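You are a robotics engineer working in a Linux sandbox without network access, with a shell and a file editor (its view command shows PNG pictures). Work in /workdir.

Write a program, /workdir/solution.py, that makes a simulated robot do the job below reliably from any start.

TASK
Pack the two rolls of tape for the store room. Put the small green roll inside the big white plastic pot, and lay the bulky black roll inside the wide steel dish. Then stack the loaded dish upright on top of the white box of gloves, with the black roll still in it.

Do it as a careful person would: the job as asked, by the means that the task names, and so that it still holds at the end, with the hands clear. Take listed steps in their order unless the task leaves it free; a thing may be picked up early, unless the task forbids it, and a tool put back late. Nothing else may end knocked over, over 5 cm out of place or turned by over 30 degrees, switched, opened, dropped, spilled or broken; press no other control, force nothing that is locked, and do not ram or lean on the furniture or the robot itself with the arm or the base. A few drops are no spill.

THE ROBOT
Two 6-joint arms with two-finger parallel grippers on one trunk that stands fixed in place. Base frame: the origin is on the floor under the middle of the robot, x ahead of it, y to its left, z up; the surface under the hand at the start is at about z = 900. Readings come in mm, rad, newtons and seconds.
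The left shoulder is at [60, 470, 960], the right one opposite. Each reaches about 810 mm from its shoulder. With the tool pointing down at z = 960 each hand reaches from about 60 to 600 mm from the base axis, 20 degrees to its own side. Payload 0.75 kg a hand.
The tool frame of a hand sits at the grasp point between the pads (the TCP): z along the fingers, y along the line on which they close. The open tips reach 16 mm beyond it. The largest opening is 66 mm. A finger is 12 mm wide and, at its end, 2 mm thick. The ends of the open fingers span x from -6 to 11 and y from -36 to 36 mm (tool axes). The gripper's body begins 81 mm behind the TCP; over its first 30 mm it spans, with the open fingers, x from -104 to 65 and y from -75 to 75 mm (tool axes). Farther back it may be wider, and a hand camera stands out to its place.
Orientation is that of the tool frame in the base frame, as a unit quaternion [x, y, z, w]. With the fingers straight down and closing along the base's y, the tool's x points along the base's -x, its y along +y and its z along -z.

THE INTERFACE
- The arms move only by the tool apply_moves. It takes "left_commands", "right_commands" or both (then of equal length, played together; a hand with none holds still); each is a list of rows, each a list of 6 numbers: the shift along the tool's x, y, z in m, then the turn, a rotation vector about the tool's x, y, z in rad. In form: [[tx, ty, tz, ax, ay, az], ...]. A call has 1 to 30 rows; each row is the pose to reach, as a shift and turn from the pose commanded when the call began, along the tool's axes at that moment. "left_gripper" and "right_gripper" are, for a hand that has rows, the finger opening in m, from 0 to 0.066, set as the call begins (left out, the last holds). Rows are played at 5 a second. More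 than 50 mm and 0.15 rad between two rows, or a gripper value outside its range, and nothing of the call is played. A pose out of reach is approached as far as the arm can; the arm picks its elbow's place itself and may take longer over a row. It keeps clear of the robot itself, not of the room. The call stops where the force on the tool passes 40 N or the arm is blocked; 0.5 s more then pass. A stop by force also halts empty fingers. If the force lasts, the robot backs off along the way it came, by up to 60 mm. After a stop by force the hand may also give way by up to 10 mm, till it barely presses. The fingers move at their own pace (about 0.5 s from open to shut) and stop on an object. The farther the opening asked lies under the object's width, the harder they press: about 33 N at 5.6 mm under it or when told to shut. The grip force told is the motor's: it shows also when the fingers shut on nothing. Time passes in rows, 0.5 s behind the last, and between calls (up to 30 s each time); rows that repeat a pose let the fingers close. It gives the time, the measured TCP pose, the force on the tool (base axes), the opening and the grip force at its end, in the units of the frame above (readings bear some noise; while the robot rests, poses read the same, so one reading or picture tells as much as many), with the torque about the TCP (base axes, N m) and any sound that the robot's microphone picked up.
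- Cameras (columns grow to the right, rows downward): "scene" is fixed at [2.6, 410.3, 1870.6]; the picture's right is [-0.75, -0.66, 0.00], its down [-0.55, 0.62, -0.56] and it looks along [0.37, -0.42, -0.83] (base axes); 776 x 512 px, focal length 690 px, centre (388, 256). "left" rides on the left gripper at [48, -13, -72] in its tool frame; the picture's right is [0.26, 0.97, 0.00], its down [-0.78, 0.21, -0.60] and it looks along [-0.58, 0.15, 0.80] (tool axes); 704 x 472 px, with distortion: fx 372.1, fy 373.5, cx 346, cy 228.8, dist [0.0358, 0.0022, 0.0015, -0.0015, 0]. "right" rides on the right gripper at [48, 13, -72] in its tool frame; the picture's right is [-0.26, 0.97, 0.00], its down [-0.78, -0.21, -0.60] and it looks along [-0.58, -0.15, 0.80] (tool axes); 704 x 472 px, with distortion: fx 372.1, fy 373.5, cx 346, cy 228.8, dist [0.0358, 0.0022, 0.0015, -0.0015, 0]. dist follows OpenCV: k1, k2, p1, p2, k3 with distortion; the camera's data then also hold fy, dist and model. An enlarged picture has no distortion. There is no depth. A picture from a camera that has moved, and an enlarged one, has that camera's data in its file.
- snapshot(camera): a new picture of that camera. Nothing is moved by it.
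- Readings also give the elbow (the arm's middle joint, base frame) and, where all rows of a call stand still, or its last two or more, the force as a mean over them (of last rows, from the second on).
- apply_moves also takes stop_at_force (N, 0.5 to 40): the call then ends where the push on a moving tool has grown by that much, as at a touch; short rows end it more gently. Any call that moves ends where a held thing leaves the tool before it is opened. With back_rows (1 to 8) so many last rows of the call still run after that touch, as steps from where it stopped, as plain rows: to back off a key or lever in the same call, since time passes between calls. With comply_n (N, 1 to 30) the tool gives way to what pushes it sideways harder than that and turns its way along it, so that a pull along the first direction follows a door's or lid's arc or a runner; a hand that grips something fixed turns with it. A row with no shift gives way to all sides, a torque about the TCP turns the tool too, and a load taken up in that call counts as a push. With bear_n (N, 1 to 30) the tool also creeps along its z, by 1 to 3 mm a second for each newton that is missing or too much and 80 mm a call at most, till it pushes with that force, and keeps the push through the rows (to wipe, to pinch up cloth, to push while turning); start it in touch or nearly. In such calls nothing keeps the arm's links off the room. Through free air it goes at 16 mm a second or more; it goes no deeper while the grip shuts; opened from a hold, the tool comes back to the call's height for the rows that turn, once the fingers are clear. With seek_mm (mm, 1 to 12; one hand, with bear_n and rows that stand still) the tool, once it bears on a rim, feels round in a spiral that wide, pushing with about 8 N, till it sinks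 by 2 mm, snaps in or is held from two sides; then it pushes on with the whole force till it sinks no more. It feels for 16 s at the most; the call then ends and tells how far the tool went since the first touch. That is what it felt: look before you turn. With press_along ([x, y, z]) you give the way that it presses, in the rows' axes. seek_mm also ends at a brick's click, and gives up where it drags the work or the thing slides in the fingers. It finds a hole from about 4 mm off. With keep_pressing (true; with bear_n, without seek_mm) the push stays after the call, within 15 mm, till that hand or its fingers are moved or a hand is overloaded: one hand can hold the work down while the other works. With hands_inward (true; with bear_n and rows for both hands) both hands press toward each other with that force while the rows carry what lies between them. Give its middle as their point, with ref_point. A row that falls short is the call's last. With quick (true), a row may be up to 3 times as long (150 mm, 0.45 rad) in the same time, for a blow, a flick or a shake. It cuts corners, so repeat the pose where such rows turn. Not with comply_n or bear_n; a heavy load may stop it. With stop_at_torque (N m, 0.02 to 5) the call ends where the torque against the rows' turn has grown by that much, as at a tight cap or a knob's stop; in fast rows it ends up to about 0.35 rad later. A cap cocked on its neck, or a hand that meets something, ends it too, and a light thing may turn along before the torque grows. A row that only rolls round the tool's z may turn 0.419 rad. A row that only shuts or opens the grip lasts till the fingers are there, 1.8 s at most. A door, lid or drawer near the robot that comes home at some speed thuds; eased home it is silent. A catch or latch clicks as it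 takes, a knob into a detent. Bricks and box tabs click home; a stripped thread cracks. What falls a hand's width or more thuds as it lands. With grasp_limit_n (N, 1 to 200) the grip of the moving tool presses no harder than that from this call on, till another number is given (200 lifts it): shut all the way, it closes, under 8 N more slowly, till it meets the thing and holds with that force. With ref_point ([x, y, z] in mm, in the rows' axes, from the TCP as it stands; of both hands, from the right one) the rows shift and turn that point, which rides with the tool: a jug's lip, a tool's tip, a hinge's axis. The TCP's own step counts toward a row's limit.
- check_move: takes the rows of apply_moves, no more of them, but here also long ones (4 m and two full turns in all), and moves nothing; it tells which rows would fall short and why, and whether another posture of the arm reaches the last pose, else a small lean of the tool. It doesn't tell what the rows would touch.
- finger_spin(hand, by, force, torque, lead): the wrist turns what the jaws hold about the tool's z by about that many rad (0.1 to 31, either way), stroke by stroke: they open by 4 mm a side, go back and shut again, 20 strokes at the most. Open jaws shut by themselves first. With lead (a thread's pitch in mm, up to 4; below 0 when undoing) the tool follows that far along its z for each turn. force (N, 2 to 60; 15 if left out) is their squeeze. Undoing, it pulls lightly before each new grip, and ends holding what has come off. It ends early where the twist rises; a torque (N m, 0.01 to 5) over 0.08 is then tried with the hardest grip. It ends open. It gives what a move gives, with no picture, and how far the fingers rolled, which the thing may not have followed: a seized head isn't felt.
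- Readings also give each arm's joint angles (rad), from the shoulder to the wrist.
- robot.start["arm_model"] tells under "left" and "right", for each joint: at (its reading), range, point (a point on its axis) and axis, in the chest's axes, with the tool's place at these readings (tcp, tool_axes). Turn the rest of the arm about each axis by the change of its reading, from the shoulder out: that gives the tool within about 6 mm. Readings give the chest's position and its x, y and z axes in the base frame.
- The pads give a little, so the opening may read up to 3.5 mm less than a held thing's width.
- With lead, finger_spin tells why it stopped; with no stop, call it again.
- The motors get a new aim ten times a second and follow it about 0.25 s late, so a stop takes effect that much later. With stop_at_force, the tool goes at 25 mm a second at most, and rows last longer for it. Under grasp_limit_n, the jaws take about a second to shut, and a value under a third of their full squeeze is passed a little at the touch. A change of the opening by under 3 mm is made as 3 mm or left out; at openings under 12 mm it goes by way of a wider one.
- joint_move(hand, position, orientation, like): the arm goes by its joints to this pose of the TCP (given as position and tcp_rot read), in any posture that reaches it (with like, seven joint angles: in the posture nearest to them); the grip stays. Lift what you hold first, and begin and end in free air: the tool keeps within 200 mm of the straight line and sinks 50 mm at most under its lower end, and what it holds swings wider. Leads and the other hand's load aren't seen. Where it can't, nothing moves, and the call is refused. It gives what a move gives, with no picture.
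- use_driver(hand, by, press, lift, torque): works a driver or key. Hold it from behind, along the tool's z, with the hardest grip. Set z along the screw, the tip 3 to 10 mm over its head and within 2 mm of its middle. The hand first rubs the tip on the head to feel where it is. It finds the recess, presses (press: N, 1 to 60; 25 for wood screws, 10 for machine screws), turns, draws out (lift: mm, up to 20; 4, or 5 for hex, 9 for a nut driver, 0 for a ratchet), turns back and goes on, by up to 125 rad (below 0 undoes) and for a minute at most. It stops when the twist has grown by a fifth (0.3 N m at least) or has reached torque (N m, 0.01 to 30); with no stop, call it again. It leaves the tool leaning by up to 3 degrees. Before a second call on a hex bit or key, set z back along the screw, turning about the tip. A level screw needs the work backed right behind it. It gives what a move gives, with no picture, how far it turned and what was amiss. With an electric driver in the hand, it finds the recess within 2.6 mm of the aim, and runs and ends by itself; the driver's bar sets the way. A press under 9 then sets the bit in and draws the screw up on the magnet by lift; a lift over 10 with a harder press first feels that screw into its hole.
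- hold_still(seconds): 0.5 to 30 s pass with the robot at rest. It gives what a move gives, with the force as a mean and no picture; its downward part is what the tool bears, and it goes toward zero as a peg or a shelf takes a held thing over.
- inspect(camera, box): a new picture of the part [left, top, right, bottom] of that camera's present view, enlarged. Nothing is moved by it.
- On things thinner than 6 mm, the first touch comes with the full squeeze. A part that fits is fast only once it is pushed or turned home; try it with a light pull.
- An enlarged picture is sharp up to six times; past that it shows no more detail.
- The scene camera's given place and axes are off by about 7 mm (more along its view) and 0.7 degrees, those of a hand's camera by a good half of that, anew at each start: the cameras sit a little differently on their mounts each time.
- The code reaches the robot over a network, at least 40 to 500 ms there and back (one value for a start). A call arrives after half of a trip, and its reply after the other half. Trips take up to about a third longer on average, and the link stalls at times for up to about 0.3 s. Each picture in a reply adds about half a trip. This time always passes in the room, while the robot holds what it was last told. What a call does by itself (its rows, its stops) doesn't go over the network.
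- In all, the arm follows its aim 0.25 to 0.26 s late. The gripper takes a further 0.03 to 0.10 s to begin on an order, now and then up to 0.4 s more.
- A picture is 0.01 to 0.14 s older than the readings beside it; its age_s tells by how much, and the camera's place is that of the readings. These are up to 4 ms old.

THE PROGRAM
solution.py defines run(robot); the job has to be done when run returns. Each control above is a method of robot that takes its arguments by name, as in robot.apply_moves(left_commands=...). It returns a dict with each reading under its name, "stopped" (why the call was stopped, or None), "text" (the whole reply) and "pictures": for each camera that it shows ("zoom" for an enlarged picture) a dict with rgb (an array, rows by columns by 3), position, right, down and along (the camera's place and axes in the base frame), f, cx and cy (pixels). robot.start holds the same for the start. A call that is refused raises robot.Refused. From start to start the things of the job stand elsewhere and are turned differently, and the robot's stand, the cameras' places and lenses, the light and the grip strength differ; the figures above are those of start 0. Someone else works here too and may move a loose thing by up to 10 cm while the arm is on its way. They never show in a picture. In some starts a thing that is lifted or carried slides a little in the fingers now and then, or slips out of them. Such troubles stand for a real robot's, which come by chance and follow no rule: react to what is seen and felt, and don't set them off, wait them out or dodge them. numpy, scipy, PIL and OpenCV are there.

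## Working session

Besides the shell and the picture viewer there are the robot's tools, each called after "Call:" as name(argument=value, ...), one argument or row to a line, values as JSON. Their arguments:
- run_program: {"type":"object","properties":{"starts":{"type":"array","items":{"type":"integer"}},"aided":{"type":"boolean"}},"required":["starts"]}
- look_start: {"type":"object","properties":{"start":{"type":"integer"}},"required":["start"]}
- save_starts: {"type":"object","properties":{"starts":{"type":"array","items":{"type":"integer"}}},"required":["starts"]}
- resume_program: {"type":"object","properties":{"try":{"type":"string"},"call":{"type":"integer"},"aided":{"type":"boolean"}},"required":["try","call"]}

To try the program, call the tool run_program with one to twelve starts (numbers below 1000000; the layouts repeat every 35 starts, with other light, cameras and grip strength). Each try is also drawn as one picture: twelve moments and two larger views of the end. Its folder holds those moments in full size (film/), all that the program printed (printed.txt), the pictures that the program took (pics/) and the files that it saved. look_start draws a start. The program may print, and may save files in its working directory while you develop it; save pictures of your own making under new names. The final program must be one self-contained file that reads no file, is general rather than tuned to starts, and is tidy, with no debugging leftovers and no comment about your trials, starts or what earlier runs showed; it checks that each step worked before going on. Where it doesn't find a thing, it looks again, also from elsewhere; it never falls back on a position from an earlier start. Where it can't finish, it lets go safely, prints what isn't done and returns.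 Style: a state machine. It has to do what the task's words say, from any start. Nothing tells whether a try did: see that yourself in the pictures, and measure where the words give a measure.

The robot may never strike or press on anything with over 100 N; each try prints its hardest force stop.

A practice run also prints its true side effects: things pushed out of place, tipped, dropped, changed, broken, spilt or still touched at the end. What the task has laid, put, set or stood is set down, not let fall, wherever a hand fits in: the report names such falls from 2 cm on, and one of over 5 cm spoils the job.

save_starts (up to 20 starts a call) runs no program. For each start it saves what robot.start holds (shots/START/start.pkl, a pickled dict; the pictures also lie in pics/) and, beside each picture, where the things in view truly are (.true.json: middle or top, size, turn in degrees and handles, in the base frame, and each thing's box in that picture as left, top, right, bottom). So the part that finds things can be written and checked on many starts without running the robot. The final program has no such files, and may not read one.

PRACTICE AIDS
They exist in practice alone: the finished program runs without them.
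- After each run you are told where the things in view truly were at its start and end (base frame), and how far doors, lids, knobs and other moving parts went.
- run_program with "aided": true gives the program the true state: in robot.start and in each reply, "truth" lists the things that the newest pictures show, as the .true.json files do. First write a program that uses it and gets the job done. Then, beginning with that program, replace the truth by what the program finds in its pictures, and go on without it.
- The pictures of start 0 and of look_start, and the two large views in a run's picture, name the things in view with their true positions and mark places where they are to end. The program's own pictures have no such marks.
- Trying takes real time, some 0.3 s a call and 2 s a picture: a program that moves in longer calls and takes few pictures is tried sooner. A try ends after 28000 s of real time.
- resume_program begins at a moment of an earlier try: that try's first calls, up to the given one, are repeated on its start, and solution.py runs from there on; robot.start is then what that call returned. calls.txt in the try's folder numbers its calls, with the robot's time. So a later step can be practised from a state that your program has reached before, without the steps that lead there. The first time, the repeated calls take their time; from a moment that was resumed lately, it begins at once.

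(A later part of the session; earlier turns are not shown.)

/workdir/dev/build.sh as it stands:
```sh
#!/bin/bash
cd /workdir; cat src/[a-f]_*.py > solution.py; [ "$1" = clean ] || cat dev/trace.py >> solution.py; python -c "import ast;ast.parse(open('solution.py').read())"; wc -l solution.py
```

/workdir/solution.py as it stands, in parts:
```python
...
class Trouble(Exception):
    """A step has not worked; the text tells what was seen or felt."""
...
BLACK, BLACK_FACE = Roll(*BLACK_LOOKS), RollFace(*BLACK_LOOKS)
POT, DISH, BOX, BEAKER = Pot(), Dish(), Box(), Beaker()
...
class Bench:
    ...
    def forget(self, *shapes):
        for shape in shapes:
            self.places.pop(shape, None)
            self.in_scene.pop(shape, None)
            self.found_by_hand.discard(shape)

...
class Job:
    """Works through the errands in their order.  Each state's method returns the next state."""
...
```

Call:
run_program(
  starts=[20015,20027,20050,20116,20080,20049,20046,20062,20102,20089],
)

```text
start 20015: the program ran to its end; ended at 302 s after 199 calls; force stops 0; side effects: none; picture: runs/047_start20015/film.png
truly, at the start (base frame, mm): insulating tape middle [388.0, 360.0, 909.0], turned 19.0 degrees; waste water pot middle [348.0, 199.0, 965.0], turned -126.0 degrees; duct tape middle [384.0, -182.0, 924.0], turned 131.0 degrees; parts dish top [390.0, 20.0, 914.0], turned -90.0 degrees; steel parts dish middle [390.0, 20.0, 921.0], turned -90.0 degrees; box of nitrile gloves middle [540.0, 120.0, 933.0], turned -90.0 degrees; coarse filter middle [565.0, -405.0, 950.0], turned -99.0 degrees; absolute filter middle [545.0, -310.0, 950.0], turned -86.0 degrees; clogged filter middle [570.0, -220.0, 950.0], turned -77.0 degrees
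truly, at the end (base frame, mm): insulating tape middle [337.0, 189.0, 913.0], turned -10.0 degrees; waste water pot middle [348.0, 199.0, 965.0], turned -126.0 degrees; duct tape middle [541.0, 121.0, 1004.0], turned 108.0 degrees; parts dish top [538.0, 121.0, 980.0], turned -130.0 degrees; steel parts dish middle [538.0, 121.0, 987.0], turned -130.0 degrees; box of nitrile gloves middle [540.0, 120.0, 933.0], turned -90.0 degrees; coarse filter middle [565.0, -405.0, 950.0], turned -99.0 degrees; absolute filter middle [545.0, -310.0, 950.0], turned -86.0 degrees; clogged filter middle [570.0, -220.0, 950.0], turned -77.0 degrees
truly, parts that move: generator switch turns from -12 (shut) to 12 (open) degrees: -12 at the start, -12 to -12 on the way, -12 at the end; generator head turns from 0 (shut) to 100 (open) degrees: -0 at the start, -0 to -0 on the way, -0 at the end; top drawer slides from 0 (shut) to 475 (open) mm: 0 at the start, 0 to 0 on the way, 0 at the end; fan switch turns from -12 (shut) to 12 (open) degrees: -12 at the start, -12 to -12 on the way, -12 at the end; fan speed dial turns from -120 (shut) to 120 (open) degrees: -120 at the start, -120 to -120 on the way, -120 at the end; second drawer slides from 0 (shut) to 475 (open) mm: 0 at the start, 0 to 0 on the way, 0 at the end; cleaner spray trigger turns from 0 (shut) to 20 (open) degrees: -0 at the start, -0 to -0 on the way, -0 at the end
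All done.

start 20027: the program ran to its end; ended at 378 s after 202 calls; force stops 0; side effects: none; picture: runs/047_start20027/film.png
truly, at the start (base frame, mm): insulating tape middle [408.0, 299.0, 909.0], turned 132.0 degrees; waste water pot middle [376.0, 159.0, 965.0], turned 154.0 degrees; duct tape middle [398.0, -273.0, 924.0], turned 166.0 degrees; steel parts dish middle [357.0, -79.0, 921.0], turned 34.0 degrees; box of nitrile gloves middle [540.0, 70.0, 933.0], turned -90.0 degrees; coarse filter middle [565.0, -455.0, 950.0], turned -99.0 degrees; beaker middle [550.0, 400.0, 947.0], turned -90.0 degrees; absolute filter middle [545.0, -360.0, 950.0], turned -86.0 degrees; salt pot middle [570.0, 510.0, 930.0], turned -90.0 degrees; weighing dish middle [530.0, 615.0, 912.0], turned -90.0 degrees; clogged filter middle [570.0, -270.0, 950.0], turned -77.0 degrees; memory card middle [530.0, -180.0, 902.0], turned -78.0 degrees; flask of salt water middle [690.0, 390.0, 972.0], turned -90.0 degrees
truly, at the end (base frame, mm): waste water pot middle [376.0, 159.0, 965.0], turned 154.0 degrees; duct tape middle [532.0, 70.0, 1004.0], turned 163.0 degrees; parts dish top [533.0, 73.0, 980.0], turned 16.0 degrees; steel parts dish middle [533.0, 73.0, 987.0], turned 16.0 degrees; box of nitrile gloves middle [540.0, 70.0, 933.0], turned -90.0 degrees; beaker middle [550.0, 400.0, 947.0], turned -90.0 degrees; salt pot middle [570.0, 510.0, 930.0], turned -90.0 degrees; weighing dish middle [530.0, 615.0, 912.0], turned -90.0 degrees
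truly, parts that move: generator switch turns from -12 (shut) to 12 (open) degrees: -12 at the start, -12 to -12 on the way, -12 at the end; generator head turns from 0 (shut) to 100 (open) degrees: -0 at the start, -0 to -0 on the way, -0 at the end; cleaner spray trigger turns from 0 (shut) to 20 (open) degrees: -0 at the start, -0 to -0 on the way, -0 at the end; fan switch turns from -12 (shut) to 12 (open) degrees: -12 at the start, -12 to -12 on the way, -12 at the end; top drawer slides from 0 (shut) to 475 (open) mm: 0 at the start, 0 to 0 on the way, 0 at the end; fan speed dial turns from -120 (shut) to 120 (open) degrees: -120 at the start, -120 to -120 on the way, -120 at the end; second drawer slides from 0 (shut) to 475 (open) mm: 0 at the start, 0 to 0 on the way, 0 at the end
While putting the green roll inside the pot: the green roll is no longer under the hand.
All done.

start 20050: the program ran to its end; ended at 397 s after 213 calls; force stops 0; side effects: none; picture: runs/047_start20050/film.png
truly, at the start (base frame, mm): insulating tape middle [388.0, 360.0, 909.0], turned 19.0 degrees; waste water pot middle [348.0, 199.0, 965.0], turned -126.0 degrees; duct tape middle [384.0, -182.0, 924.0], turned 131.0 degrees; parts dish top [390.0, 20.0, 914.0], turned -90.0 degrees; steel parts dish middle [390.0, 20.0, 921.0], turned -90.0 degrees; box of nitrile gloves middle [540.0, 120.0, 933.0], turned -90.0 degrees; coarse filter middle [565.0, -405.0, 950.0], turned -99.0 degrees; absolute filter middle [545.0, -310.0, 950.0], turned -86.0 degrees; clogged filter middle [570.0, -220.0, 950.0], turned -77.0 degrees
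truly, at the end (base frame, mm): waste water pot middle [348.0, 199.0, 965.0], turned -126.0 degrees; duct tape middle [538.0, 130.0, 1004.0], turned 118.0 degrees; parts dish top [535.0, 132.0, 980.0], turned -125.0 degrees; steel parts dish middle [535.0, 132.0, 987.0], turned -125.0 degrees; box of nitrile gloves middle [539.0, 122.0, 933.0], turned -90.0 degrees; coarse filter middle [565.0, -405.0, 950.0], turned -99.0 degrees; absolute filter middle [545.0, -310.0, 950.0], turned -86.0 degrees; clogged filter middle [570.0, -220.0, 950.0], turned -77.0 degrees
truly, parts that move: generator switch turns from -12 (shut) to 12 (open) degrees: -12 at the start, -12 to -12 on the way, -12 at the end; cleaner spray trigger turns from 0 (shut) to 20 (open) degrees: -0 at the start, -0 to -0 on the way, -0 at the end; generator head turns from 0 (shut) to 100 (open) degrees: -0 at the start, -0 to -0 on the way, -0 at the end; top drawer slides from 0 (shut) to 475 (open) mm: 0 at the start, 0 to 0 on the way, 0 at the end; fan switch turns from -12 (shut) to 12 (open) degrees: -12 at the start, -12 to -12 on the way, -12 at the end; fan speed dial turns from -120 (shut) to 120 (open) degrees: -120 at the start, -120 to -120 on the way, -120 at the end; second drawer slides from 0 (shut) to 475 (open) mm: 0 at the start, 0 to 0 on the way, 0 at the end
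While putting the green roll inside the pot: the green roll is no longer under the hand.
All done.

start 20116: the program ran to its end; ended at 318 s after 166 calls; force stops 0; side effects: none; picture: runs/047_start20116/film.png
truly, at the start (base frame, mm): insulating tape middle [399.0, 147.0, 909.0], turned 138.0 degrees; waste water pot middle [385.0, 20.0, 965.0], turned 4.0 degrees; duct tape middle [379.0, -448.0, 924.0], turned 53.0 degrees; parts dish top [313.0, -179.0, 914.0], turned 133.0 degrees; steel parts dish middle [313.0, -179.0, 921.0], turned 133.0 degrees; box of nitrile gloves middle [552.0, -18.0, 933.0], turned -75.0 degrees; spare jar middle [430.0, 650.0, 939.0], turned -90.0 degrees; weighing dish middle [530.0, 415.0, 912.0], turned -90.0 degrees; salt pot middle [570.0, 310.0, 930.0], turned -90.0 degrees; stirring spoon middle [590.0, 560.0, 907.0], turned -83.0 degrees; ink pad middle [350.0, 800.0, 908.0], turned -90.0 degrees; beaker middle [550.0, 200.0, 947.0], turned -90.0 degrees; memory card middle [530.0, -380.0, 902.0], turned -78.0 degrees
truly, at the end (base frame, mm): insulating tape middle [364.0, 55.0, 913.0], turned 131.0 degrees; waste water pot middle [349.0, 63.0, 965.0], turned 5.0 degrees; duct tape middle [548.0, -23.0, 1004.0], turned 87.0 degrees; parts dish top [544.0, -22.0, 980.0], turned 121.0 degrees; steel parts dish middle [544.0, -22.0, 987.0], turned 121.0 degrees; box of nitrile gloves middle [549.0, -22.0, 933.0], turned -75.0 degrees; spare jar middle [430.0, 650.0, 939.0], turned -90.0 degrees; weighing dish middle [530.0, 415.0, 912.0], turned -90.0 degrees; stirring spoon middle [590.0, 560.0, 907.0], turned -83.0 degrees; salt pot middle [570.0, 310.0, 930.0], turned -90.0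 degrees; lab oven heat dial middle [559.0, 725.0, 972.0], turned to 0.0 degrees (shut 0.0, open 270.0); ink pad middle [350.0, 800.0, 908.0], turned -90.0 degrees; beaker middle [550.0, 200.0, 947.0], turned -90.0 degrees
truly, parts that move: cleaner spray trigger turns from 0 (shut) to 20 (open) degrees: -0 at the start, -0 to -0 on the way, -0 at the end; top drawer slides from 0 (shut) to 475 (open) mm: 0 at the start, 0 to 0 on the way, 0 at the end; generator switch turns from -12 (shut) to 12 (open) degrees: -12 at the start, -12 to -12 on the way, -12 at the end; fan speed dial turns from -120 (shut) to 120 (open) degrees: -120 at the start, -120 to -120 on the way, -120 at the end; lab oven heat dial turns from 0 (shut) to 270 (open) degrees: 0 at the start, 0 to 0 on the way, 0 at the end; fan switch turns from -12 (shut) to 12 (open) degrees: -12 at the start, -12 to -12 on the way, -12 at the end; second drawer slides from 0 (shut) to 475 (open) mm: 0 at the start, 0 to 0 on the way, 0 at the end; generator head turns from 0 (shut) to 100 (open) degrees: -0 at the start, -0 to -0 on the way, -0 at the end
All done.

start 20080: the program ran to its end; ended at 313 s after 167 calls; force stops 0; side effects: none; picture: runs/047_start20080/film.png
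truly, at the start (base frame, mm): insulating tape middle [642.0, 291.0, 909.0], turned -143.0 degrees; waste water pot middle [417.0, 314.0, 965.0], turned 105.0 degrees; duct tape middle [418.0, -268.0, 924.0], turned -52.0 degrees; parts dish top [372.0, 46.0, 914.0], turned 105.0 degrees; steel parts dish middle [372.0, 46.0, 921.0], turned 105.0 degrees; box of nitrile gloves middle [581.0, 112.0, 933.0], turned -96.0 degrees; coarse filter middle [615.0, -405.0, 950.0], turned -99.0 degrees; absolute filter middle [595.0, -310.0, 950.0], turned -86.0 degrees
truly, at the end (base frame, mm): insulating tape middle [426.0, 328.0, 913.0], turned -165.0 degrees; waste water pot middle [417.0, 314.0, 965.0], turned 105.0 degrees; duct tape middle [514.0, 56.0, 1004.0], turned -17.0 degrees; steel parts dish middle [511.0, 56.0, 987.0], turned 109.0 degrees; box of nitrile gloves middle [517.0, 52.0, 933.0], turned -99.0 degrees; coarse filter middle [615.0, -405.0, 950.0], turned -99.0 degrees; absolute filter middle [595.0, -310.0, 950.0], turned -86.0 degrees
truly, parts that move: cleaner spray trigger turns from 0 (shut) to 20 (open) degrees: -0 at the start, -0 to -0 on the way, -0 at the end; generator head turns from 0 (shut) to 100 (open) degrees: -0 at the start, -0 to -0 on the way, -0 at the end; generator switch turns from -12 (shut) to 12 (open) degrees: -12 at the start, -12 to -12 on the way, -12 at the end; top drawer slides from 0 (shut) to 475 (open) mm: 0 at the start, 0 to 0 on the way, 0 at the end; fan speed dial turns from -120 (shut) to 120 (open) degrees: -120 at the start, -120 to -120 on the way, -120 at the end; fan switch turns from -12 (shut) to 12 (open) degrees: -12 at the start, -12 to -12 on the way, -12 at the end; second drawer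 slides from 0 (shut) to 475 (open) mm: 0 at the start, 0 to 0 on the way, 0 at the end
All done.

start 20049: the program ran to its end; ended at 280 s after 168 calls; force stops 0; side effects: none; picture: runs/047_start20049/film.png
truly, at the start (base frame, mm): insulating tape middle [509.0, 252.0, 909.0], turned 24.0 degrees; waste water pot middle [346.0, 197.0, 965.0], turned 134.0 degrees; duct tape middle [394.0, -181.0, 924.0], turned -87.0 degrees; parts dish top [402.0, -6.0, 914.0], turned 175.0 degrees; steel parts dish middle [402.0, -6.0, 921.0], turned 175.0 degrees; box of nitrile gloves middle [568.0, 0.0, 933.0], turned -90.0 degrees; absolute filter middle [595.0, -360.0, 950.0], turned -86.0 degrees; coarse filter middle [615.0, -455.0, 950.0], turned -99.0 degrees; clogged filter middle [620.0, -270.0, 950.0], turned -77.0 degrees
truly, at the end (base frame, mm): waste water pot middle [345.0, 200.0, 965.0], turned 135.0 degrees; duct tape middle [562.0, 15.0, 1004.0], turned -83.0 degrees; parts dish top [559.0, 16.0, 980.0], turned 165.0 degrees; steel parts dish middle [559.0, 16.0, 987.0], turned 165.0 degrees; box of nitrile gloves middle [569.0, 0.0, 933.0], turned -90.0 degrees; coarse filter middle [615.0, -455.0, 950.0], turned -99.0 degrees; absolute filter middle [595.0, -360.0, 950.0], turned -86.0 degrees; clogged filter middle [620.0, -270.0, 950.0], turned -77.0 degrees
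truly, parts that move: generator switch turns from -12 (shut) to 12 (open) degrees: -12 at the start, -12 to -12 on the way, -12 at the end; generator head turns from 0 (shut) to 100 (open) degrees: -0 at the start, -0 to -0 on the way, -0 at the end; top drawer slides from 0 (shut) to 475 (open) mm: 0 at the start, 0 to 0 on the way, 0 at the end; fan switch turns from -12 (shut) to 12 (open) degrees: -12 at the start, -12 to -12 on the way, -12 at the end; fan speed dial turns from -120 (shut) to 120 (open) degrees: -120 at the start, -120 to -120 on the way, -120 at the end; second drawer slides from 0 (shut) to 475 (open) mm: 0 at the start, 0 to 0 on the way, 0 at the end
All done.

start 20046: the program ran to its end; ended at 434 s after 203 calls; force stops 0; side effects: none; picture: runs/047_start20046/film.png
truly, at the start (base frame, mm): insulating tape middle [399.0, 147.0, 909.0], turned 138.0 degrees; waste water pot middle [385.0, 20.0, 965.0], turned 4.0 degrees; duct tape middle [379.0, -448.0, 924.0], turned 53.0 degrees; parts dish top [313.0, -179.0, 914.0], turned 133.0 degrees; steel parts dish middle [313.0, -179.0, 921.0], turned 133.0 degrees; box of nitrile gloves middle [552.0, -18.0, 933.0], turned -75.0 degrees; spare jar middle [430.0, 650.0, 939.0], turned -90.0 degrees; weighing dish middle [530.0, 415.0, 912.0], turned -90.0 degrees; salt pot middle [570.0, 310.0, 930.0], turned -90.0 degrees; stirring spoon middle [590.0, 560.0, 907.0], turned -83.0 degrees; ink pad middle [350.0, 800.0, 908.0], turned -90.0 degrees; beaker middle [550.0, 200.0, 947.0], turned -90.0 degrees; memory card middle [530.0, -380.0, 902.0], turned -78.0 degrees
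truly, at the end (base frame, mm): insulating tape middle [387.0, 6.0, 913.0], turned 90.0 degrees; waste water pot middle [385.0, 25.0, 965.0], turned 2.0 degrees; duct tape middle [543.0, -21.0, 1004.0], turned 104.0 degrees; steel parts dish middle [545.0, -24.0, 987.0], turned 140.0 degrees; box of nitrile gloves middle [544.0, -25.0, 933.0], turned -77.0 degrees; spare jar middle [430.0, 650.0, 939.0], turned -90.0 degrees; weighing dish middle [530.0, 415.0, 912.0], turned -90.0 degrees; salt pot middle [570.0, 310.0, 930.0], turned -90.0 degrees; stirring spoon middle [590.0, 560.0, 907.0], turned -83.0 degrees; lab oven heat dial middle [559.0, 725.0, 972.0], turned to 0.0 degrees (shut 0.0, open 270.0); ink pad middle [350.0, 800.0, 908.0], turned -90.0 degrees; beaker middle [550.0, 200.0, 947.0], turned -90.0 degrees
truly, parts that move: lab oven heat dial turns from 0 (shut) to 270 (open) degrees: 0 at the start, 0 to 0 on the way, 0 at the end; cleaner spray trigger turns from 0 (shut) to 20 (open) degrees: -0 at the start, -0 to -0 on the way, -0 at the end; lab balance tare button slides from 0 (shut) to 2 (open) mm: -0 at the start, -0 to -0 on the way, -0 at the end; generator switch turns from -12 (shut) to 12 (open) degrees: -12 at the start, -12 to -12 on the way, -12 at the end; generator head turns from 0 (shut) to 100 (open) degrees: -0 at the start, -0 to -0 on the way, -0 at the end; top drawer slides from 0 (shut) to 475 (open) mm: 0 at the start, 0 to 0 on the way, 0 at the end; fan speed dial turns from -120 (shut) to 120 (open) degrees: -120 at the start, -120 to -120 on the way, -120 at the end; fan switch turns from -12 (shut) to 12 (open) degrees: -12 at the start, -12 to -12 on the way, -12 at the end
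While putting the green roll inside the pot: the green roll is no longer under the hand.
All done.

start 20062: the program ran to its end; ended at 271 s after 167 calls; force stops 0; side effects: none; picture: runs/047_start20062/film.png
truly, at the start (base frame, mm): insulating tape middle [408.0, 299.0, 909.0], turned 132.0 degrees; waste water pot middle [376.0, 159.0, 965.0], turned 154.0 degrees; duct tape middle [398.0, -273.0, 924.0], turned 166.0 degrees; parts dish top [357.0, -79.0, 914.0], turned 34.0 degrees; steel parts dish middle [357.0, -79.0, 921.0], turned 34.0 degrees; box of nitrile gloves middle [540.0, 70.0, 933.0], turned -90.0 degrees; coarse filter middle [565.0, -455.0, 950.0], turned -99.0 degrees; beaker middle [550.0, 400.0, 947.0], turned -90.0 degrees; absolute filter middle [545.0, -360.0, 950.0], turned -86.0 degrees; salt pot middle [570.0, 510.0, 930.0], turned -90.0 degrees; weighing dish middle [530.0, 615.0, 912.0], turned -90.0 degrees; clogged filter middle [570.0, -270.0, 950.0], turned -77.0 degrees; memory card middle [530.0, -180.0, 902.0], turned -78.0 degrees; flask of salt water middle [690.0, 390.0, 972.0], turned -90.0 degrees
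truly, at the end (base frame, mm): waste water pot middle [376.0, 159.0, 965.0], turned 154.0 degrees; duct tape middle [535.0, 73.0, 1004.0], turned 163.0 degrees; parts dish top [532.0, 75.0, 980.0], turned 17.0 degrees; steel parts dish middle [532.0, 75.0, 987.0], turned 17.0 degrees; box of nitrile gloves middle [540.0, 70.0, 933.0], turned -90.0 degrees; beaker middle [550.0, 400.0, 947.0], turned -90.0 degrees; salt pot middle [570.0, 510.0, 930.0], turned -90.0 degrees; weighing dish middle [530.0, 615.0, 912.0], turned -90.0 degrees; flask of salt water middle [690.0, 390.0, 972.0], turned -90.0 degrees
truly, parts that move: generator switch turns from -12 (shut) to 12 (open) degrees: -12 at the start, -12 to -12 on the way, -12 at the end; cleaner spray trigger turns from 0 (shut) to 20 (open) degrees: -0 at the start, -0 to -0 on the way, -0 at the end; generator head turns from 0 (shut) to 100 (open) degrees: -0 at the start, -0 to -0 on the way, -0 at the end; top drawer slides from 0 (shut) to 475 (open) mm: 0 at the start, 0 to 0 on the way, 0 at the end; fan switch turns from -12 (shut) to 12 (open) degrees: -12 at the start, -12 to -12 on the way, -12 at the end; fan speed dial turns from -120 (shut) to 120 (open) degrees: -120 at the start, -120 to -120 on the way, -120 at the end; second drawer slides from 0 (shut) to 475 (open) mm: 0 at the start, 0 to 0 on the way, 0 at the end
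All done.

start 20102: the program ran to its end; ended at 257 s after 167 calls; force stops 0; side effects: none; picture: runs/047_start20102/film.png
truly, at the start (base frame, mm): insulating tape middle [532.0, 198.0, 909.0], turned 94.0 degrees; waste water pot middle [354.0, 190.0, 965.0], turned -149.0 degrees; duct tape middle [402.0, -264.0, 924.0], turned -85.0 degrees; parts dish top [405.0, -67.0, 914.0], turned -166.0 degrees; steel parts dish middle [405.0, -67.0, 921.0], turned -166.0 degrees; box of nitrile gloves middle [590.0, 20.0, 933.0], turned -90.0 degrees; absolute filter middle [595.0, -410.0, 950.0], turned -86.0 degrees; coarse filter middle [615.0, -505.0, 950.0], turned -99.0 degrees; weighing dish middle [580.0, 565.0, 912.0], turned -90.0 degrees; beaker middle [600.0, 350.0, 947.0], turned -90.0 degrees; salt pot middle [620.0, 460.0, 930.0], turned -90.0 degrees; clogged filter middle [620.0, -320.0, 950.0], turned -77.0 degrees; spare jar middle [480.0, 800.0, 939.0], turned -90.0 degrees
truly, at the end (base frame, mm): insulating tape middle [378.0, 105.0, 913.0], turned 63.0 degrees; waste water pot middle [363.0, 108.0, 965.0], turned -150.0 degrees; duct tape middle [575.0, 13.0, 1004.0], turned -95.0 degrees; parts dish top [571.0, 15.0, 980.0], turned 169.0 degrees; steel parts dish middle [571.0, 15.0, 987.0], turned 169.0 degrees; box of nitrile gloves middle [591.0, 20.0, 933.0], turned -90.0 degrees; weighing dish middle [580.0, 565.0, 912.0], turned -90.0 degrees; beaker middle [600.0, 350.0, 947.0], turned -90.0 degrees; salt pot middle [620.0, 460.0, 930.0], turned -90.0 degrees; spare jar middle [480.0, 800.0, 939.0], turned -90.0 degrees
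truly, parts that move: generator head turns from 0 (shut) to 100 (open) degrees: -0 at the start, -0 to -0 on the way, -0 at the end; cleaner spray trigger turns from 0 (shut) to 20 (open) degrees: -0 at the start, -0 to -0 on the way, -0 at the end; generator switch turns from -12 (shut) to 12 (open) degrees: -12 at the start, -12 to -12 on the way, -12 at the end; top drawer slides from 0 (shut) to 475 (open) mm: 0 at the start, 0 to 0 on the way, 0 at the end; fan speed dial turns from -120 (shut) to 120 (open) degrees: -120 at the start, -120 to -120 on the way, -120 at the end; second drawer slides from 0 (shut) to 475 (open) mm: 0 at the start, 0 to 0 on the way, 0 at the end; fan switch turns from -12 (shut) to 12 (open) degrees: -12 at the start, -12 to -12 on the way, -12 at the end
All done.

start 20089: the program ran to its end; ended at 275 s after 159 calls; force stops 0; side effects: none; picture: runs/047_start20089/film.png
truly, at the start (base frame, mm): insulating tape middle [439.0, 377.0, 909.0], turned -119.0 degrees; waste water pot middle [390.0, 186.0, 965.0], turned 95.0 degrees; duct tape middle [331.0, -153.0, 924.0], turned 72.0 degrees; parts dish top [390.0, 20.0, 914.0], turned -90.0 degrees; steel parts dish middle [390.0, 20.0, 921.0], turned -90.0 degrees; box of nitrile gloves middle [540.0, 120.0, 933.0], turned -90.0 degrees; beaker middle [550.0, 450.0, 947.0], turned -90.0 degrees; coarse filter middle [565.0, -405.0, 950.0], turned -99.0 degrees; absolute filter middle [545.0, -310.0, 950.0], turned -86.0 degrees; salt pot middle [570.0, 560.0, 930.0], turned -90.0 degrees; weighing dish middle [530.0, 665.0, 912.0], turned -90.0 degrees; clogged filter middle [570.0, -220.0, 950.0], turned -77.0 degrees; flask of salt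 water middle [690.0, 440.0, 972.0], turned -90.0 degrees
truly, at the end (base frame, mm): insulating tape middle [405.0, 192.0, 913.0], turned -151.0 degrees; waste water pot middle [390.0, 186.0, 965.0], turned 95.0 degrees; duct tape middle [535.0, 118.0, 1004.0], turned 44.0 degrees; parts dish top [534.0, 121.0, 980.0], turned -138.0 degrees; steel parts dish middle [534.0, 121.0, 987.0], turned -138.0 degrees; box of nitrile gloves middle [540.0, 120.0, 933.0], turned -90.0 degrees; beaker middle [550.0, 450.0, 947.0], turned -90.0 degrees; salt pot middle [570.0, 560.0, 930.0], turned -90.0 degrees; weighing dish middle [530.0, 665.0, 912.0], turned -90.0 degrees
truly, parts that move: cleaner spray trigger turns from 0 (shut) to 20 (open) degrees: -0 at the start, -0 to -0 on the way, -0 at the end; generator switch turns from -12 (shut) to 12 (open) degrees: -12 at the start, -12 to -12 on the way, -12 at the end; generator head turns from 0 (shut) to 100 (open) degrees: -0 at the start, -0 to -0 on the way, -0 at the end; top drawer slides from 0 (shut) to 475 (open) mm: 0 at the start, 0 to 0 on the way, 0 at the end; fan speed dial turns from -120 (shut) to 120 (open) degrees: -120 at the start, -120 to -120 on the way, -120 at the end; second drawer slides from 0 (shut) to 475 (open) mm: 0 at the start, 0 to 0 on the way, 0 at the end; fan switch turns from -12 (shut) to 12 (open) degrees: -12 at the start, -12 to -12 on the way, -12 at the end
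All done.
```

```bash
cd /workdir && rm -rf dev/src_047 && cp -r src dev/src_047 && grep -c "zoom" runs/047_*/trace.txt | tr '\n' ' '; grep -h "min elbow" runs/047_*/trace.txt | awk '{print $6}' | sort -n | tail -3; cat > dev/inj_lose.py <<'EOF'

# after the dish has been set on the box, lose track of everything once
_inj={}
_ochk=Job.check
def _chk(self):
    if self.errand.target is BOX and not _inj:
        _inj[1]=1; print('   INJECT lose'); self.bench.forget(DISH,BLACK); raise Trouble('injected loss')
    return _ochk(self)
Job.check=_chk
EOF
dev/build.sh; cat dev/inj_lose.py >> solution.py
```

```text
runs/047_start20015/trace.txt:35 runs/047_start20027/trace.txt:15 runs/047_start20046/trace.txt:7 runs/047_start20049/trace.txt:15 runs/047_start20050/trace.txt:17 runs/047_start20062/trace.txt:0 runs/047_start20080/trace.txt:7 runs/047_start20089/trace.txt:10 runs/047_start20102/trace.txt:17 runs/047_start20116/trace.txt:6 31
32
33
2085 solution.py
```

Call:
run_program(
  starts=[32,20063,20054,20011],
  aided=true,
)

```text
start 32: the program ran to its end; ended at 422 s after 282 calls; force stops 1, the hardest at 40 N; side effects: none; picture: runs/048_start32/film.png
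truly, at the start (base frame, mm): insulating tape middle [515.0, 291.0, 909.0], turned 73.0 degrees; waste water pot middle [445.0, 140.0, 965.0], turned -71.0 degrees; duct tape middle [415.0, -318.0, 924.0], turned -78.0 degrees; parts dish top [426.0, -112.0, 914.0], turned -100.0 degrees; steel parts dish middle [426.0, -112.0, 921.0], turned -100.0 degrees; box of nitrile gloves middle [640.0, -30.0, 933.0], turned -90.0 degrees; absolute filter middle [645.0, -460.0, 950.0], turned -86.0 degrees; weighing dish middle [630.0, 515.0, 912.0], turned -90.0 degrees; coarse filter middle [665.0, -555.0, 950.0], turned -99.0 degrees; spare jar middle [530.0, 750.0, 939.0], turned -90.0 degrees; clogged filter middle [670.0, -370.0, 950.0], turned -77.0 degrees; salt pot middle [670.0, 410.0, 930.0], turned -90.0 degrees; beaker middle [650.0, 300.0, 947.0], turned -90.0 degrees
truly, at the end (base frame, mm): insulating tape middle [451.0, 123.0, 913.0], turned 77.0 degrees; waste water pot middle [445.0, 140.0, 965.0], turned -71.0 degrees; duct tape middle [641.0, -49.0, 1004.0], turned -90.0 degrees; parts dish top [639.0, -50.0, 980.0], turned -128.0 degrees; steel parts dish middle [639.0, -50.0, 987.0], turned -128.0 degrees; box of nitrile gloves middle [640.0, -29.0, 933.0], turned -90.0 degrees; absolute filter middle [645.0, -460.0, 950.0], turned -86.0 degrees; weighing dish middle [630.0, 515.0, 912.0], turned -90.0 degrees; coarse filter middle [665.0, -555.0, 950.0], turned -99.0 degrees; clogged filter middle [670.0, -370.0, 950.0], turned -77.0 degrees; spare jar middle [530.0, 750.0, 939.0], turned -90.0 degrees; salt pot middle [670.0, 410.0, 930.0], turned -90.0 degrees; beaker middle [650.0, 300.0, 947.0], turned -90.0 degrees; memory card middle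 [630.0, -280.0, 902.0], turned -78.0 degrees
truly, parts that move: cleaner spray trigger turns from 0 (shut) to 20 (open) degrees: -0 at the start, -0 to -0 on the way, -0 at the end; lab balance tare button slides from 0 (shut) to 2 (open) mm: -0 at the start, -0 to -0 on the way, -0 at the end; generator switch turns from -12 (shut) to 12 (open) degrees: -12 at the start, -12 to -12 on the way, -12 at the end; top drawer slides from 0 (shut) to 475 (open) mm: 0 at the start, 0 to 0 on the way, 0 at the end; fan speed dial turns from -120 (shut) to 120 (open) degrees: -120 at the start, -120 to -120 on the way, -120 at the end; fan switch turns from -12 (shut) to 12 (open) degrees: -12 at the start, -12 to -12 on the way, -12 at the end; second drawer slides from 0 (shut) to 475 (open) mm: 0 at the start, 0 to 0 on the way, 0 at the end; generator head turns from 0 (shut) to 100 (open) degrees: -0 at the start, -0 to -0 on the way, -0 at the end
While putting the green roll inside the pot: the green roll is no longer under the hand.
While stacking the loaded dish on the box of gloves: the right arm was stopped: stopped in row 6 (right hand): the held thing left the tool; the commanded pose is now the measured one.
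While stacking the loaded dish on the box of gloves: the right arm was stopped: stopped in row 5 (right hand): the force on the tool passed its limit at 40 N (the readings are from after the stop); the commanded pose is now the measured one.
While stacking the loaded dish on the box of gloves: injected loss.
All done.

start 20063: the program ran to its end; ended at 251 s after 181 calls; force stops 0; side effects: none; picture: runs/048_start20063/film.png
truly, at the start (base frame, mm): insulating tape middle [613.0, 255.0, 909.0], turned 115.0 degrees; waste water pot middle [391.0, 271.0, 965.0], turned 44.0 degrees; duct tape middle [377.0, -301.0, 924.0], turned -14.0 degrees; parts dish top [416.0, 56.0, 914.0], turned 176.0 degrees; steel parts dish middle [416.0, 56.0, 921.0], turned 176.0 degrees; box of nitrile gloves middle [640.0, 70.0, 933.0], turned -90.0 degrees; absolute filter middle [645.0, -360.0, 950.0], turned -86.0 degrees; coarse filter middle [665.0, -455.0, 950.0], turned -99.0 degrees
truly, at the end (base frame, mm): insulating tape middle [395.0, 282.0, 913.0], turned 95.0 degrees; waste water pot middle [389.0, 270.0, 965.0], turned 41.0 degrees; duct tape middle [623.0, 86.0, 1004.0], turned -17.0 degrees; parts dish top [624.0, 89.0, 980.0], turned 144.0 degrees; steel parts dish middle [624.0, 89.0, 987.0], turned 144.0 degrees; box of nitrile gloves middle [638.0, 71.0, 933.0], turned -90.0 degrees; beaker middle [650.0, 400.0, 947.0], turned -90.0 degrees; absolute filter middle [645.0, -360.0, 950.0], turned -86.0 degrees; coarse filter middle [665.0, -455.0, 950.0], turned -99.0 degrees; salt pot middle [670.0, 510.0, 930.0], turned -90.0 degrees; weighing dish middle [630.0, 615.0, 912.0], turned -90.0 degrees
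truly, parts that move: cleaner spray trigger turns from 0 (shut) to 20 (open) degrees: -0 at the start, -0 to -0 on the way, -0 at the end; generator switch turns from -12 (shut) to 12 (open) degrees: -12 at the start, -12 to -12 on the way, -12 at the end; generator head turns from 0 (shut) to 100 (open) degrees: -0 at the start, -0 to -0 on the way, -0 at the end; top drawer slides from 0 (shut) to 475 (open) mm: 0 at the start, 0 to 0 on the way, 0 at the end; second drawer slides from 0 (shut) to 475 (open) mm: 0 at the start, 0 to 0 on the way, 0 at the end; fan switch turns from -12 (shut) to 12 (open) degrees: -12 at the start, -12 to -12 on the way, -12 at the end
While stacking the loaded dish on the box of gloves: injected loss.
All done.

start 20054: the program ran to its end; ended at 244 s after 185 calls; force stops 0; side effects: none; picture: runs/048_start20054/film.png
truly, at the start (base frame, mm): insulating tape middle [439.0, 377.0, 909.0], turned -119.0 degrees; waste water pot middle [390.0, 186.0, 965.0], turned 95.0 degrees; duct tape middle [331.0, -153.0, 924.0], turned 72.0 degrees; parts dish top [390.0, 20.0, 914.0], turned -90.0 degrees; steel parts dish middle [390.0, 20.0, 921.0], turned -90.0 degrees; box of nitrile gloves middle [540.0, 120.0, 933.0], turned -90.0 degrees; coarse filter middle [565.0, -405.0, 950.0], turned -99.0 degrees; absolute filter middle [545.0, -310.0, 950.0], turned -86.0 degrees; beaker middle [550.0, 450.0, 947.0], turned -90.0 degrees; clogged filter middle [570.0, -220.0, 950.0], turned -77.0 degrees
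truly, at the end (base frame, mm): waste water pot middle [390.0, 186.0, 965.0], turned 95.0 degrees; duct tape middle [540.0, 124.0, 1004.0], turned 52.0 degrees; steel parts dish middle [538.0, 126.0, 987.0], turned -123.0 degrees; box of nitrile gloves middle [540.0, 120.0, 933.0], turned -90.0 degrees; beaker middle [550.0, 450.0, 947.0], turned -90.0 degrees; coarse filter middle [565.0, -405.0, 950.0], turned -99.0 degrees; salt pot middle [570.0, 560.0, 930.0], turned -90.0 degrees; absolute filter middle [545.0, -310.0, 950.0], turned -86.0 degrees; weighing dish middle [530.0, 665.0, 912.0], turned -90.0 degrees; clogged filter middle [570.0, -220.0, 950.0], turned -77.0 degrees; flask of salt water middle [690.0, 440.0, 972.0], turned -90.0 degrees
truly, parts that move: cleaner spray trigger turns from 0 (shut) to 20 (open) degrees: -0 at the start, -0 to -0 on the way, -0 at the end; generator switch turns from -12 (shut) to 12 (open) degrees: -12 at the start, -12 to -12 on the way, -12 at the end; generator head turns from 0 (shut) to 100 (open) degrees: -0 at the start, -0 to -0 on the way, -0 at the end; top drawer slides from 0 (shut) to 475 (open) mm: 0 at the start, 0 to 0 on the way, 0 at the end; fan switch turns from -12 (shut) to 12 (open) degrees: -12 at the start, -12 to -12 on the way, -12 at the end; fan speed dial turns from -120 (shut) to 120 (open) degrees: -120 at the start, -120 to -120 on the way, -120 at the end; second drawer slides from 0 (shut) to 475 (open) mm: 0 at the start, 0 to 0 on the way, 0 at the end
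While stacking the loaded dish on the box of gloves: injected loss.
All done.

start 20011: the program ran to its end; ended at 744 s after 329 calls; force stops 0; side effects: none; picture: runs/048_start20011/film.png
truly, at the start (base frame, mm): insulating tape middle [399.0, 147.0, 909.0], turned 138.0 degrees; waste water pot middle [385.0, 20.0, 965.0], turned 4.0 degrees; duct tape middle [379.0, -448.0, 924.0], turned 53.0 degrees; parts dish top [313.0, -179.0, 914.0], turned 133.0 degrees; steel parts dish middle [313.0, -179.0, 921.0], turned 133.0 degrees; box of nitrile gloves middle [552.0, -18.0, 933.0], turned -75.0 degrees; spare jar middle [430.0, 650.0, 939.0], turned -90.0 degrees; weighing dish middle [530.0, 415.0, 912.0], turned -90.0 degrees; salt pot middle [570.0, 310.0, 930.0], turned -90.0 degrees; stirring spoon middle [590.0, 560.0, 907.0], turned -83.0 degrees; ink pad middle [350.0, 800.0, 908.0], turned -90.0 degrees; beaker middle [550.0, 200.0, 947.0], turned -90.0 degrees; memory card middle [530.0, -380.0, 902.0], turned -78.0 degrees
truly, at the end (base frame, mm): waste water pot middle [383.0, 21.0, 965.0], turned 3.0 degrees; duct tape middle [554.0, -18.0, 1004.0], turned 92.0 degrees; steel parts dish middle [555.0, -19.0, 987.0], turned 133.0 degrees; box of nitrile gloves middle [551.0, -19.0, 933.0], turned -76.0 degrees; absolute filter middle [545.0, -560.0, 950.0], turned -86.0 degrees; spare jar middle [430.0, 650.0, 939.0], turned -90.0 degrees; clogged filter middle [570.0, -470.0, 950.0], turned -77.0 degrees; memory card middle [530.0, -380.0, 902.0], turned -78.0 degrees; weighing dish middle [530.0, 415.0, 912.0], turned -90.0 degrees; coarse filter middle [565.0, -655.0, 950.0], turned -99.0 degrees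; salt pot middle [570.0, 310.0, 930.0], turned -90.0 degrees; stirring spoon middle [590.0, 560.0, 907.0], turned -83.0 degrees; memory card middle [620.0, -365.0, 902.0], turned -107.0 degrees; ink pad middle [350.0, 800.0, 908.0], turned -90.0 degrees; top drawer middle [477.0, -350.0, 777.0], slid to 0.0 (shut 0.0, open 475.0); fan speed dial middle [698.0, -463.0, 962.0], turned to -120.0 degrees (shut -120.0, open 120.0)
truly, parts that move: top drawer slides from 0 (shut) to 475 (open) mm: 0 at the start, 0 to 0 on the way, 0 at the end; cleaner spray trigger turns from 0 (shut) to 20 (open) degrees: -0 at the start, -0 to -0 on the way, -0 at the end; generator switch turns from -12 (shut) to 12 (open) degrees: -12 at the start, -12 to -12 on the way, -12 at the end; fan speed dial turns from -120 (shut) to 120 (open) degrees: -120 at the start, -120 to -120 on the way, -120 at the end; second drawer slides from 0 (shut) to 475 (open) mm: 0 at the start, 0 to 0 on the way, 0 at the end; fan switch turns from -12 (shut) to 12 (open) degrees: -12 at the start, -12 to -12 on the way, -12 at the end; generator head turns from 0 (shut) to 100 (open) degrees: -0 at the start, -0 to -0 on the way, -0 at the end; lab oven heat dial turns from 0 (shut) to 270 (open) degrees: 0 at the start, 0 to 0 on the way, 0 at the end
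While stacking the loaded dish on the box of gloves: injected loss.
While laying the black roll inside the dish: a thing is nowhere to be seen.
While laying the black roll inside the dish: a thing is nowhere to be seen.
While laying the black roll inside the dish: a thing is nowhere to be seen.
Not done: laying the black roll inside the dish; stacking the loaded dish on the box of gloves.
```

```bash
cd /workdir && sed -n '/INJECT lose/,$p' runs/048_start20011/trace.txt | cut -c1-170 | head -14; echo ....; sed -n '/PREVIEW dish/,$p' runs/048_start32/trace.txt | grep -v " hand \|confirm\|zoom\|glass" | cut -c1-200 | sed -n 14,60p
```

```text
   INJECT lose
While stacking the loaded dish on the box of gloves: injected loss.
[166] t269 RECOVER dish right 
   gap 20.9 grip 0 [ 552.5 -109.1 1021.8]
[169] t276 SURVEY dish right 
   scene black roll [579.5 -14.3 966. ] tilt0.0 q0.81 o0.81 s1.00  TRUE [554.0, -18.0] z980.0 t0
   [174] zoom dish [562.6 -23.6 966. ] tilt0.0 q0.69 o0.69 s0.33
   [175] zoom dish [549.2 -67.7 966. ] tilt0.0 q0.49 o0.49 s0.48
   [176] zoom dish [657.  25. 900.] tilt0.0 q0.36 o0.36 s0.17
   [176] search dish none
   [176] search box of gloves none
   glass [[559.8 192.6  37.  995. ]] [550.0, 200.0, 947.0]
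[176] t283 SEARCH black roll right 
   [178] hand dish [680.9 539.4 920.8] tilt6.1 q0.49 o0.49 s1.00 near [706. 551. 900.]  TRUE [555.0, -19.0] z966.0 t0
....
[156] t243 RECOVER dish right 
   gap 15.0 grip 0 [ 359.8 -123.4 1055.1]
[159] t249 SURVEY dish right 
   scene black roll [ 400.6 -119.4  900. ] tilt0.0 q0.76 o0.76 s1.00  TRUE [396.0, -119.0] z914.0 t0
   scene dish [ 398.1 -114.9  900. ] tilt0.0 q0.91 o0.91 s0.75  TRUE [399.0, -117.0] z900.0 t0
[164] t256 PREVIEW dish right 
   shift [-4.1 -8.1  0. ]
[167] t265 PICK dish right 
   plan 58 Stance(azimuth=195, side=1, pitch=-46)
   plan 59 Stance(azimuth=195, side=1, pitch=-46)
   [175] last black roll [ 392.6 -118.7  912. ] tilt0.4 q1.00 o1.00 s0.57 d [-0.5 -1.7 -0.6]
   feel False 959:1.1/6 951:-2.2/4 939:0.5/6 933:-1.6/7 xy [-0.9  0. ]
   gap 4.2 grip 33 [ 327.  -136.4  930.6]
   hold gap 4.4 [ 323.6 -137.7  952.5]  TRUE [394.0, -121.0] z913.0 t3  TRUE [640.0, -30.0] z900.0 t0
[186] t291 CARRY dish right Stance(azimuth=195, side=1, pitch=-46)
   glance [  0. -25.   0.]
   [190] elbow 60 F 33
   hold gap 4.0 [ 569.   -50.6 1051.9]  TRUE [642.0, -71.0] z1009.0 t4  TRUE [640.0, -30.0] z900.0 t0
[191] t299 AIM dish right 
   STOP stopped in row 5 (right hand): the force on the tool passed its limit at 40 N (the readings are from after the stop); the commanded pose is now the measured one
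While stacking the loaded dish on the box of gloves: the right arm was stopped: stopped in row 5 (right hand): the force on the tool passed its limit at 40 N (the readings are from after the stop); th
[193] t301 RECOVER dish right 
[194] t303 PUT_BACK dish right 
   hold gap 3.4 [ 331.3 -135.7  965.2]  TRUE [403.0, -116.0] z926.0 t5  TRUE [640.0, -30.0] z900.0 t0
   feel True 963:-0.4/-8(931,t6) 959:0.4/-8(928,t6) 955:5.2/-4(930,t7) 951:8.9/1(930,t7) 947:2.8/3(919,t6) 943:-0.8/2(911,t6) 939:0.5/4(909,t6) 935:-0.0/4(905,t6) 931:2.6/5(905,t7) 931:1.9/8(905,t8) x
   gap 15.4 grip 1 [ 326.  -134.2  933.2]
[218] t327 SURVEY dish right 
   scene black roll [ 400.  -102.4  912. ] tilt0.0 q0.81 o0.81 s1.00  TRUE [399.0, -110.0] z914.0 t0
   scene dish [ 397.7 -105.8  898. ] tilt0.0 q0.94 o0.94 s0.71  TRUE [395.0, -113.0] z900.0 t0
[223] t340 PREVIEW dish right 
   shift [ -4.8 -12.5   0. ]
[226] t347 PICK dish right 
   plan 56 Stance(azimuth=195, side=1, pitch=-46)
   plan 53 Stance(azimuth=195, side=1, pitch=-46)
   [234] last black roll [ 395.9 -109.1  912.2] tilt0.2 q1.00 o1.00 s0.56 d [-0.5 -0.8 -0. ]
   feel False 959:0.0/6 951:-0.3/4 939:-1.7/6 933:0.1/5 xy [ 0.1 -0.2]
   gap 2.5 grip 33 [ 323.2 -128.9  930.6]
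   hold gap 2.5 [ 323.2 -128.9  971.9]  TRUE [398.0, -109.0] z926.0 t6  TRUE [640.0, -30.0] z900.0 t0
[242] t370 CARRY dish right Stance(azimuth=195, side=1, pitch=-46)
   glance [  0. -25.   0.]
   hold gap 2.5 [ 562.9  -52.4 1060.9]  TRUE [640.0, -73.0] z1011.0 t6  TRUE [640.0, -30.0] z900.0 t0
[247] t377 AIM dish right 
   [249] elbow 56 F 34
   hold gap 2.5 [ 566.6  -30.5 1045.9]  TRUE [644.0, -52.0] z996.0 t6  TRUE [640.0, -30.0] z900.0 t0
[251] t380 SET_DOWN dish right Stance(azimuth=165, side=1, pitch=-46)
   feel True 1037:6.6/2(1002,t4) 1030:-0.3/-3(986,t2) 1024:1.6/2(980,t1) 1019:-5.8/-10(966,t1) 1015:0.9/0(970,t1) 1012:0.4/0(966,t0) 1009:1.6/6(967,t2) 1009:1.5/6(967,t3) xy [1.2 0.8]
   hold gap 2.3 [ 565.2  -28.4 1010.8]  TRUE [640.0, -50.0] z963.0 t3  TRUE [640.0, -29.0] z900.0 t0
```

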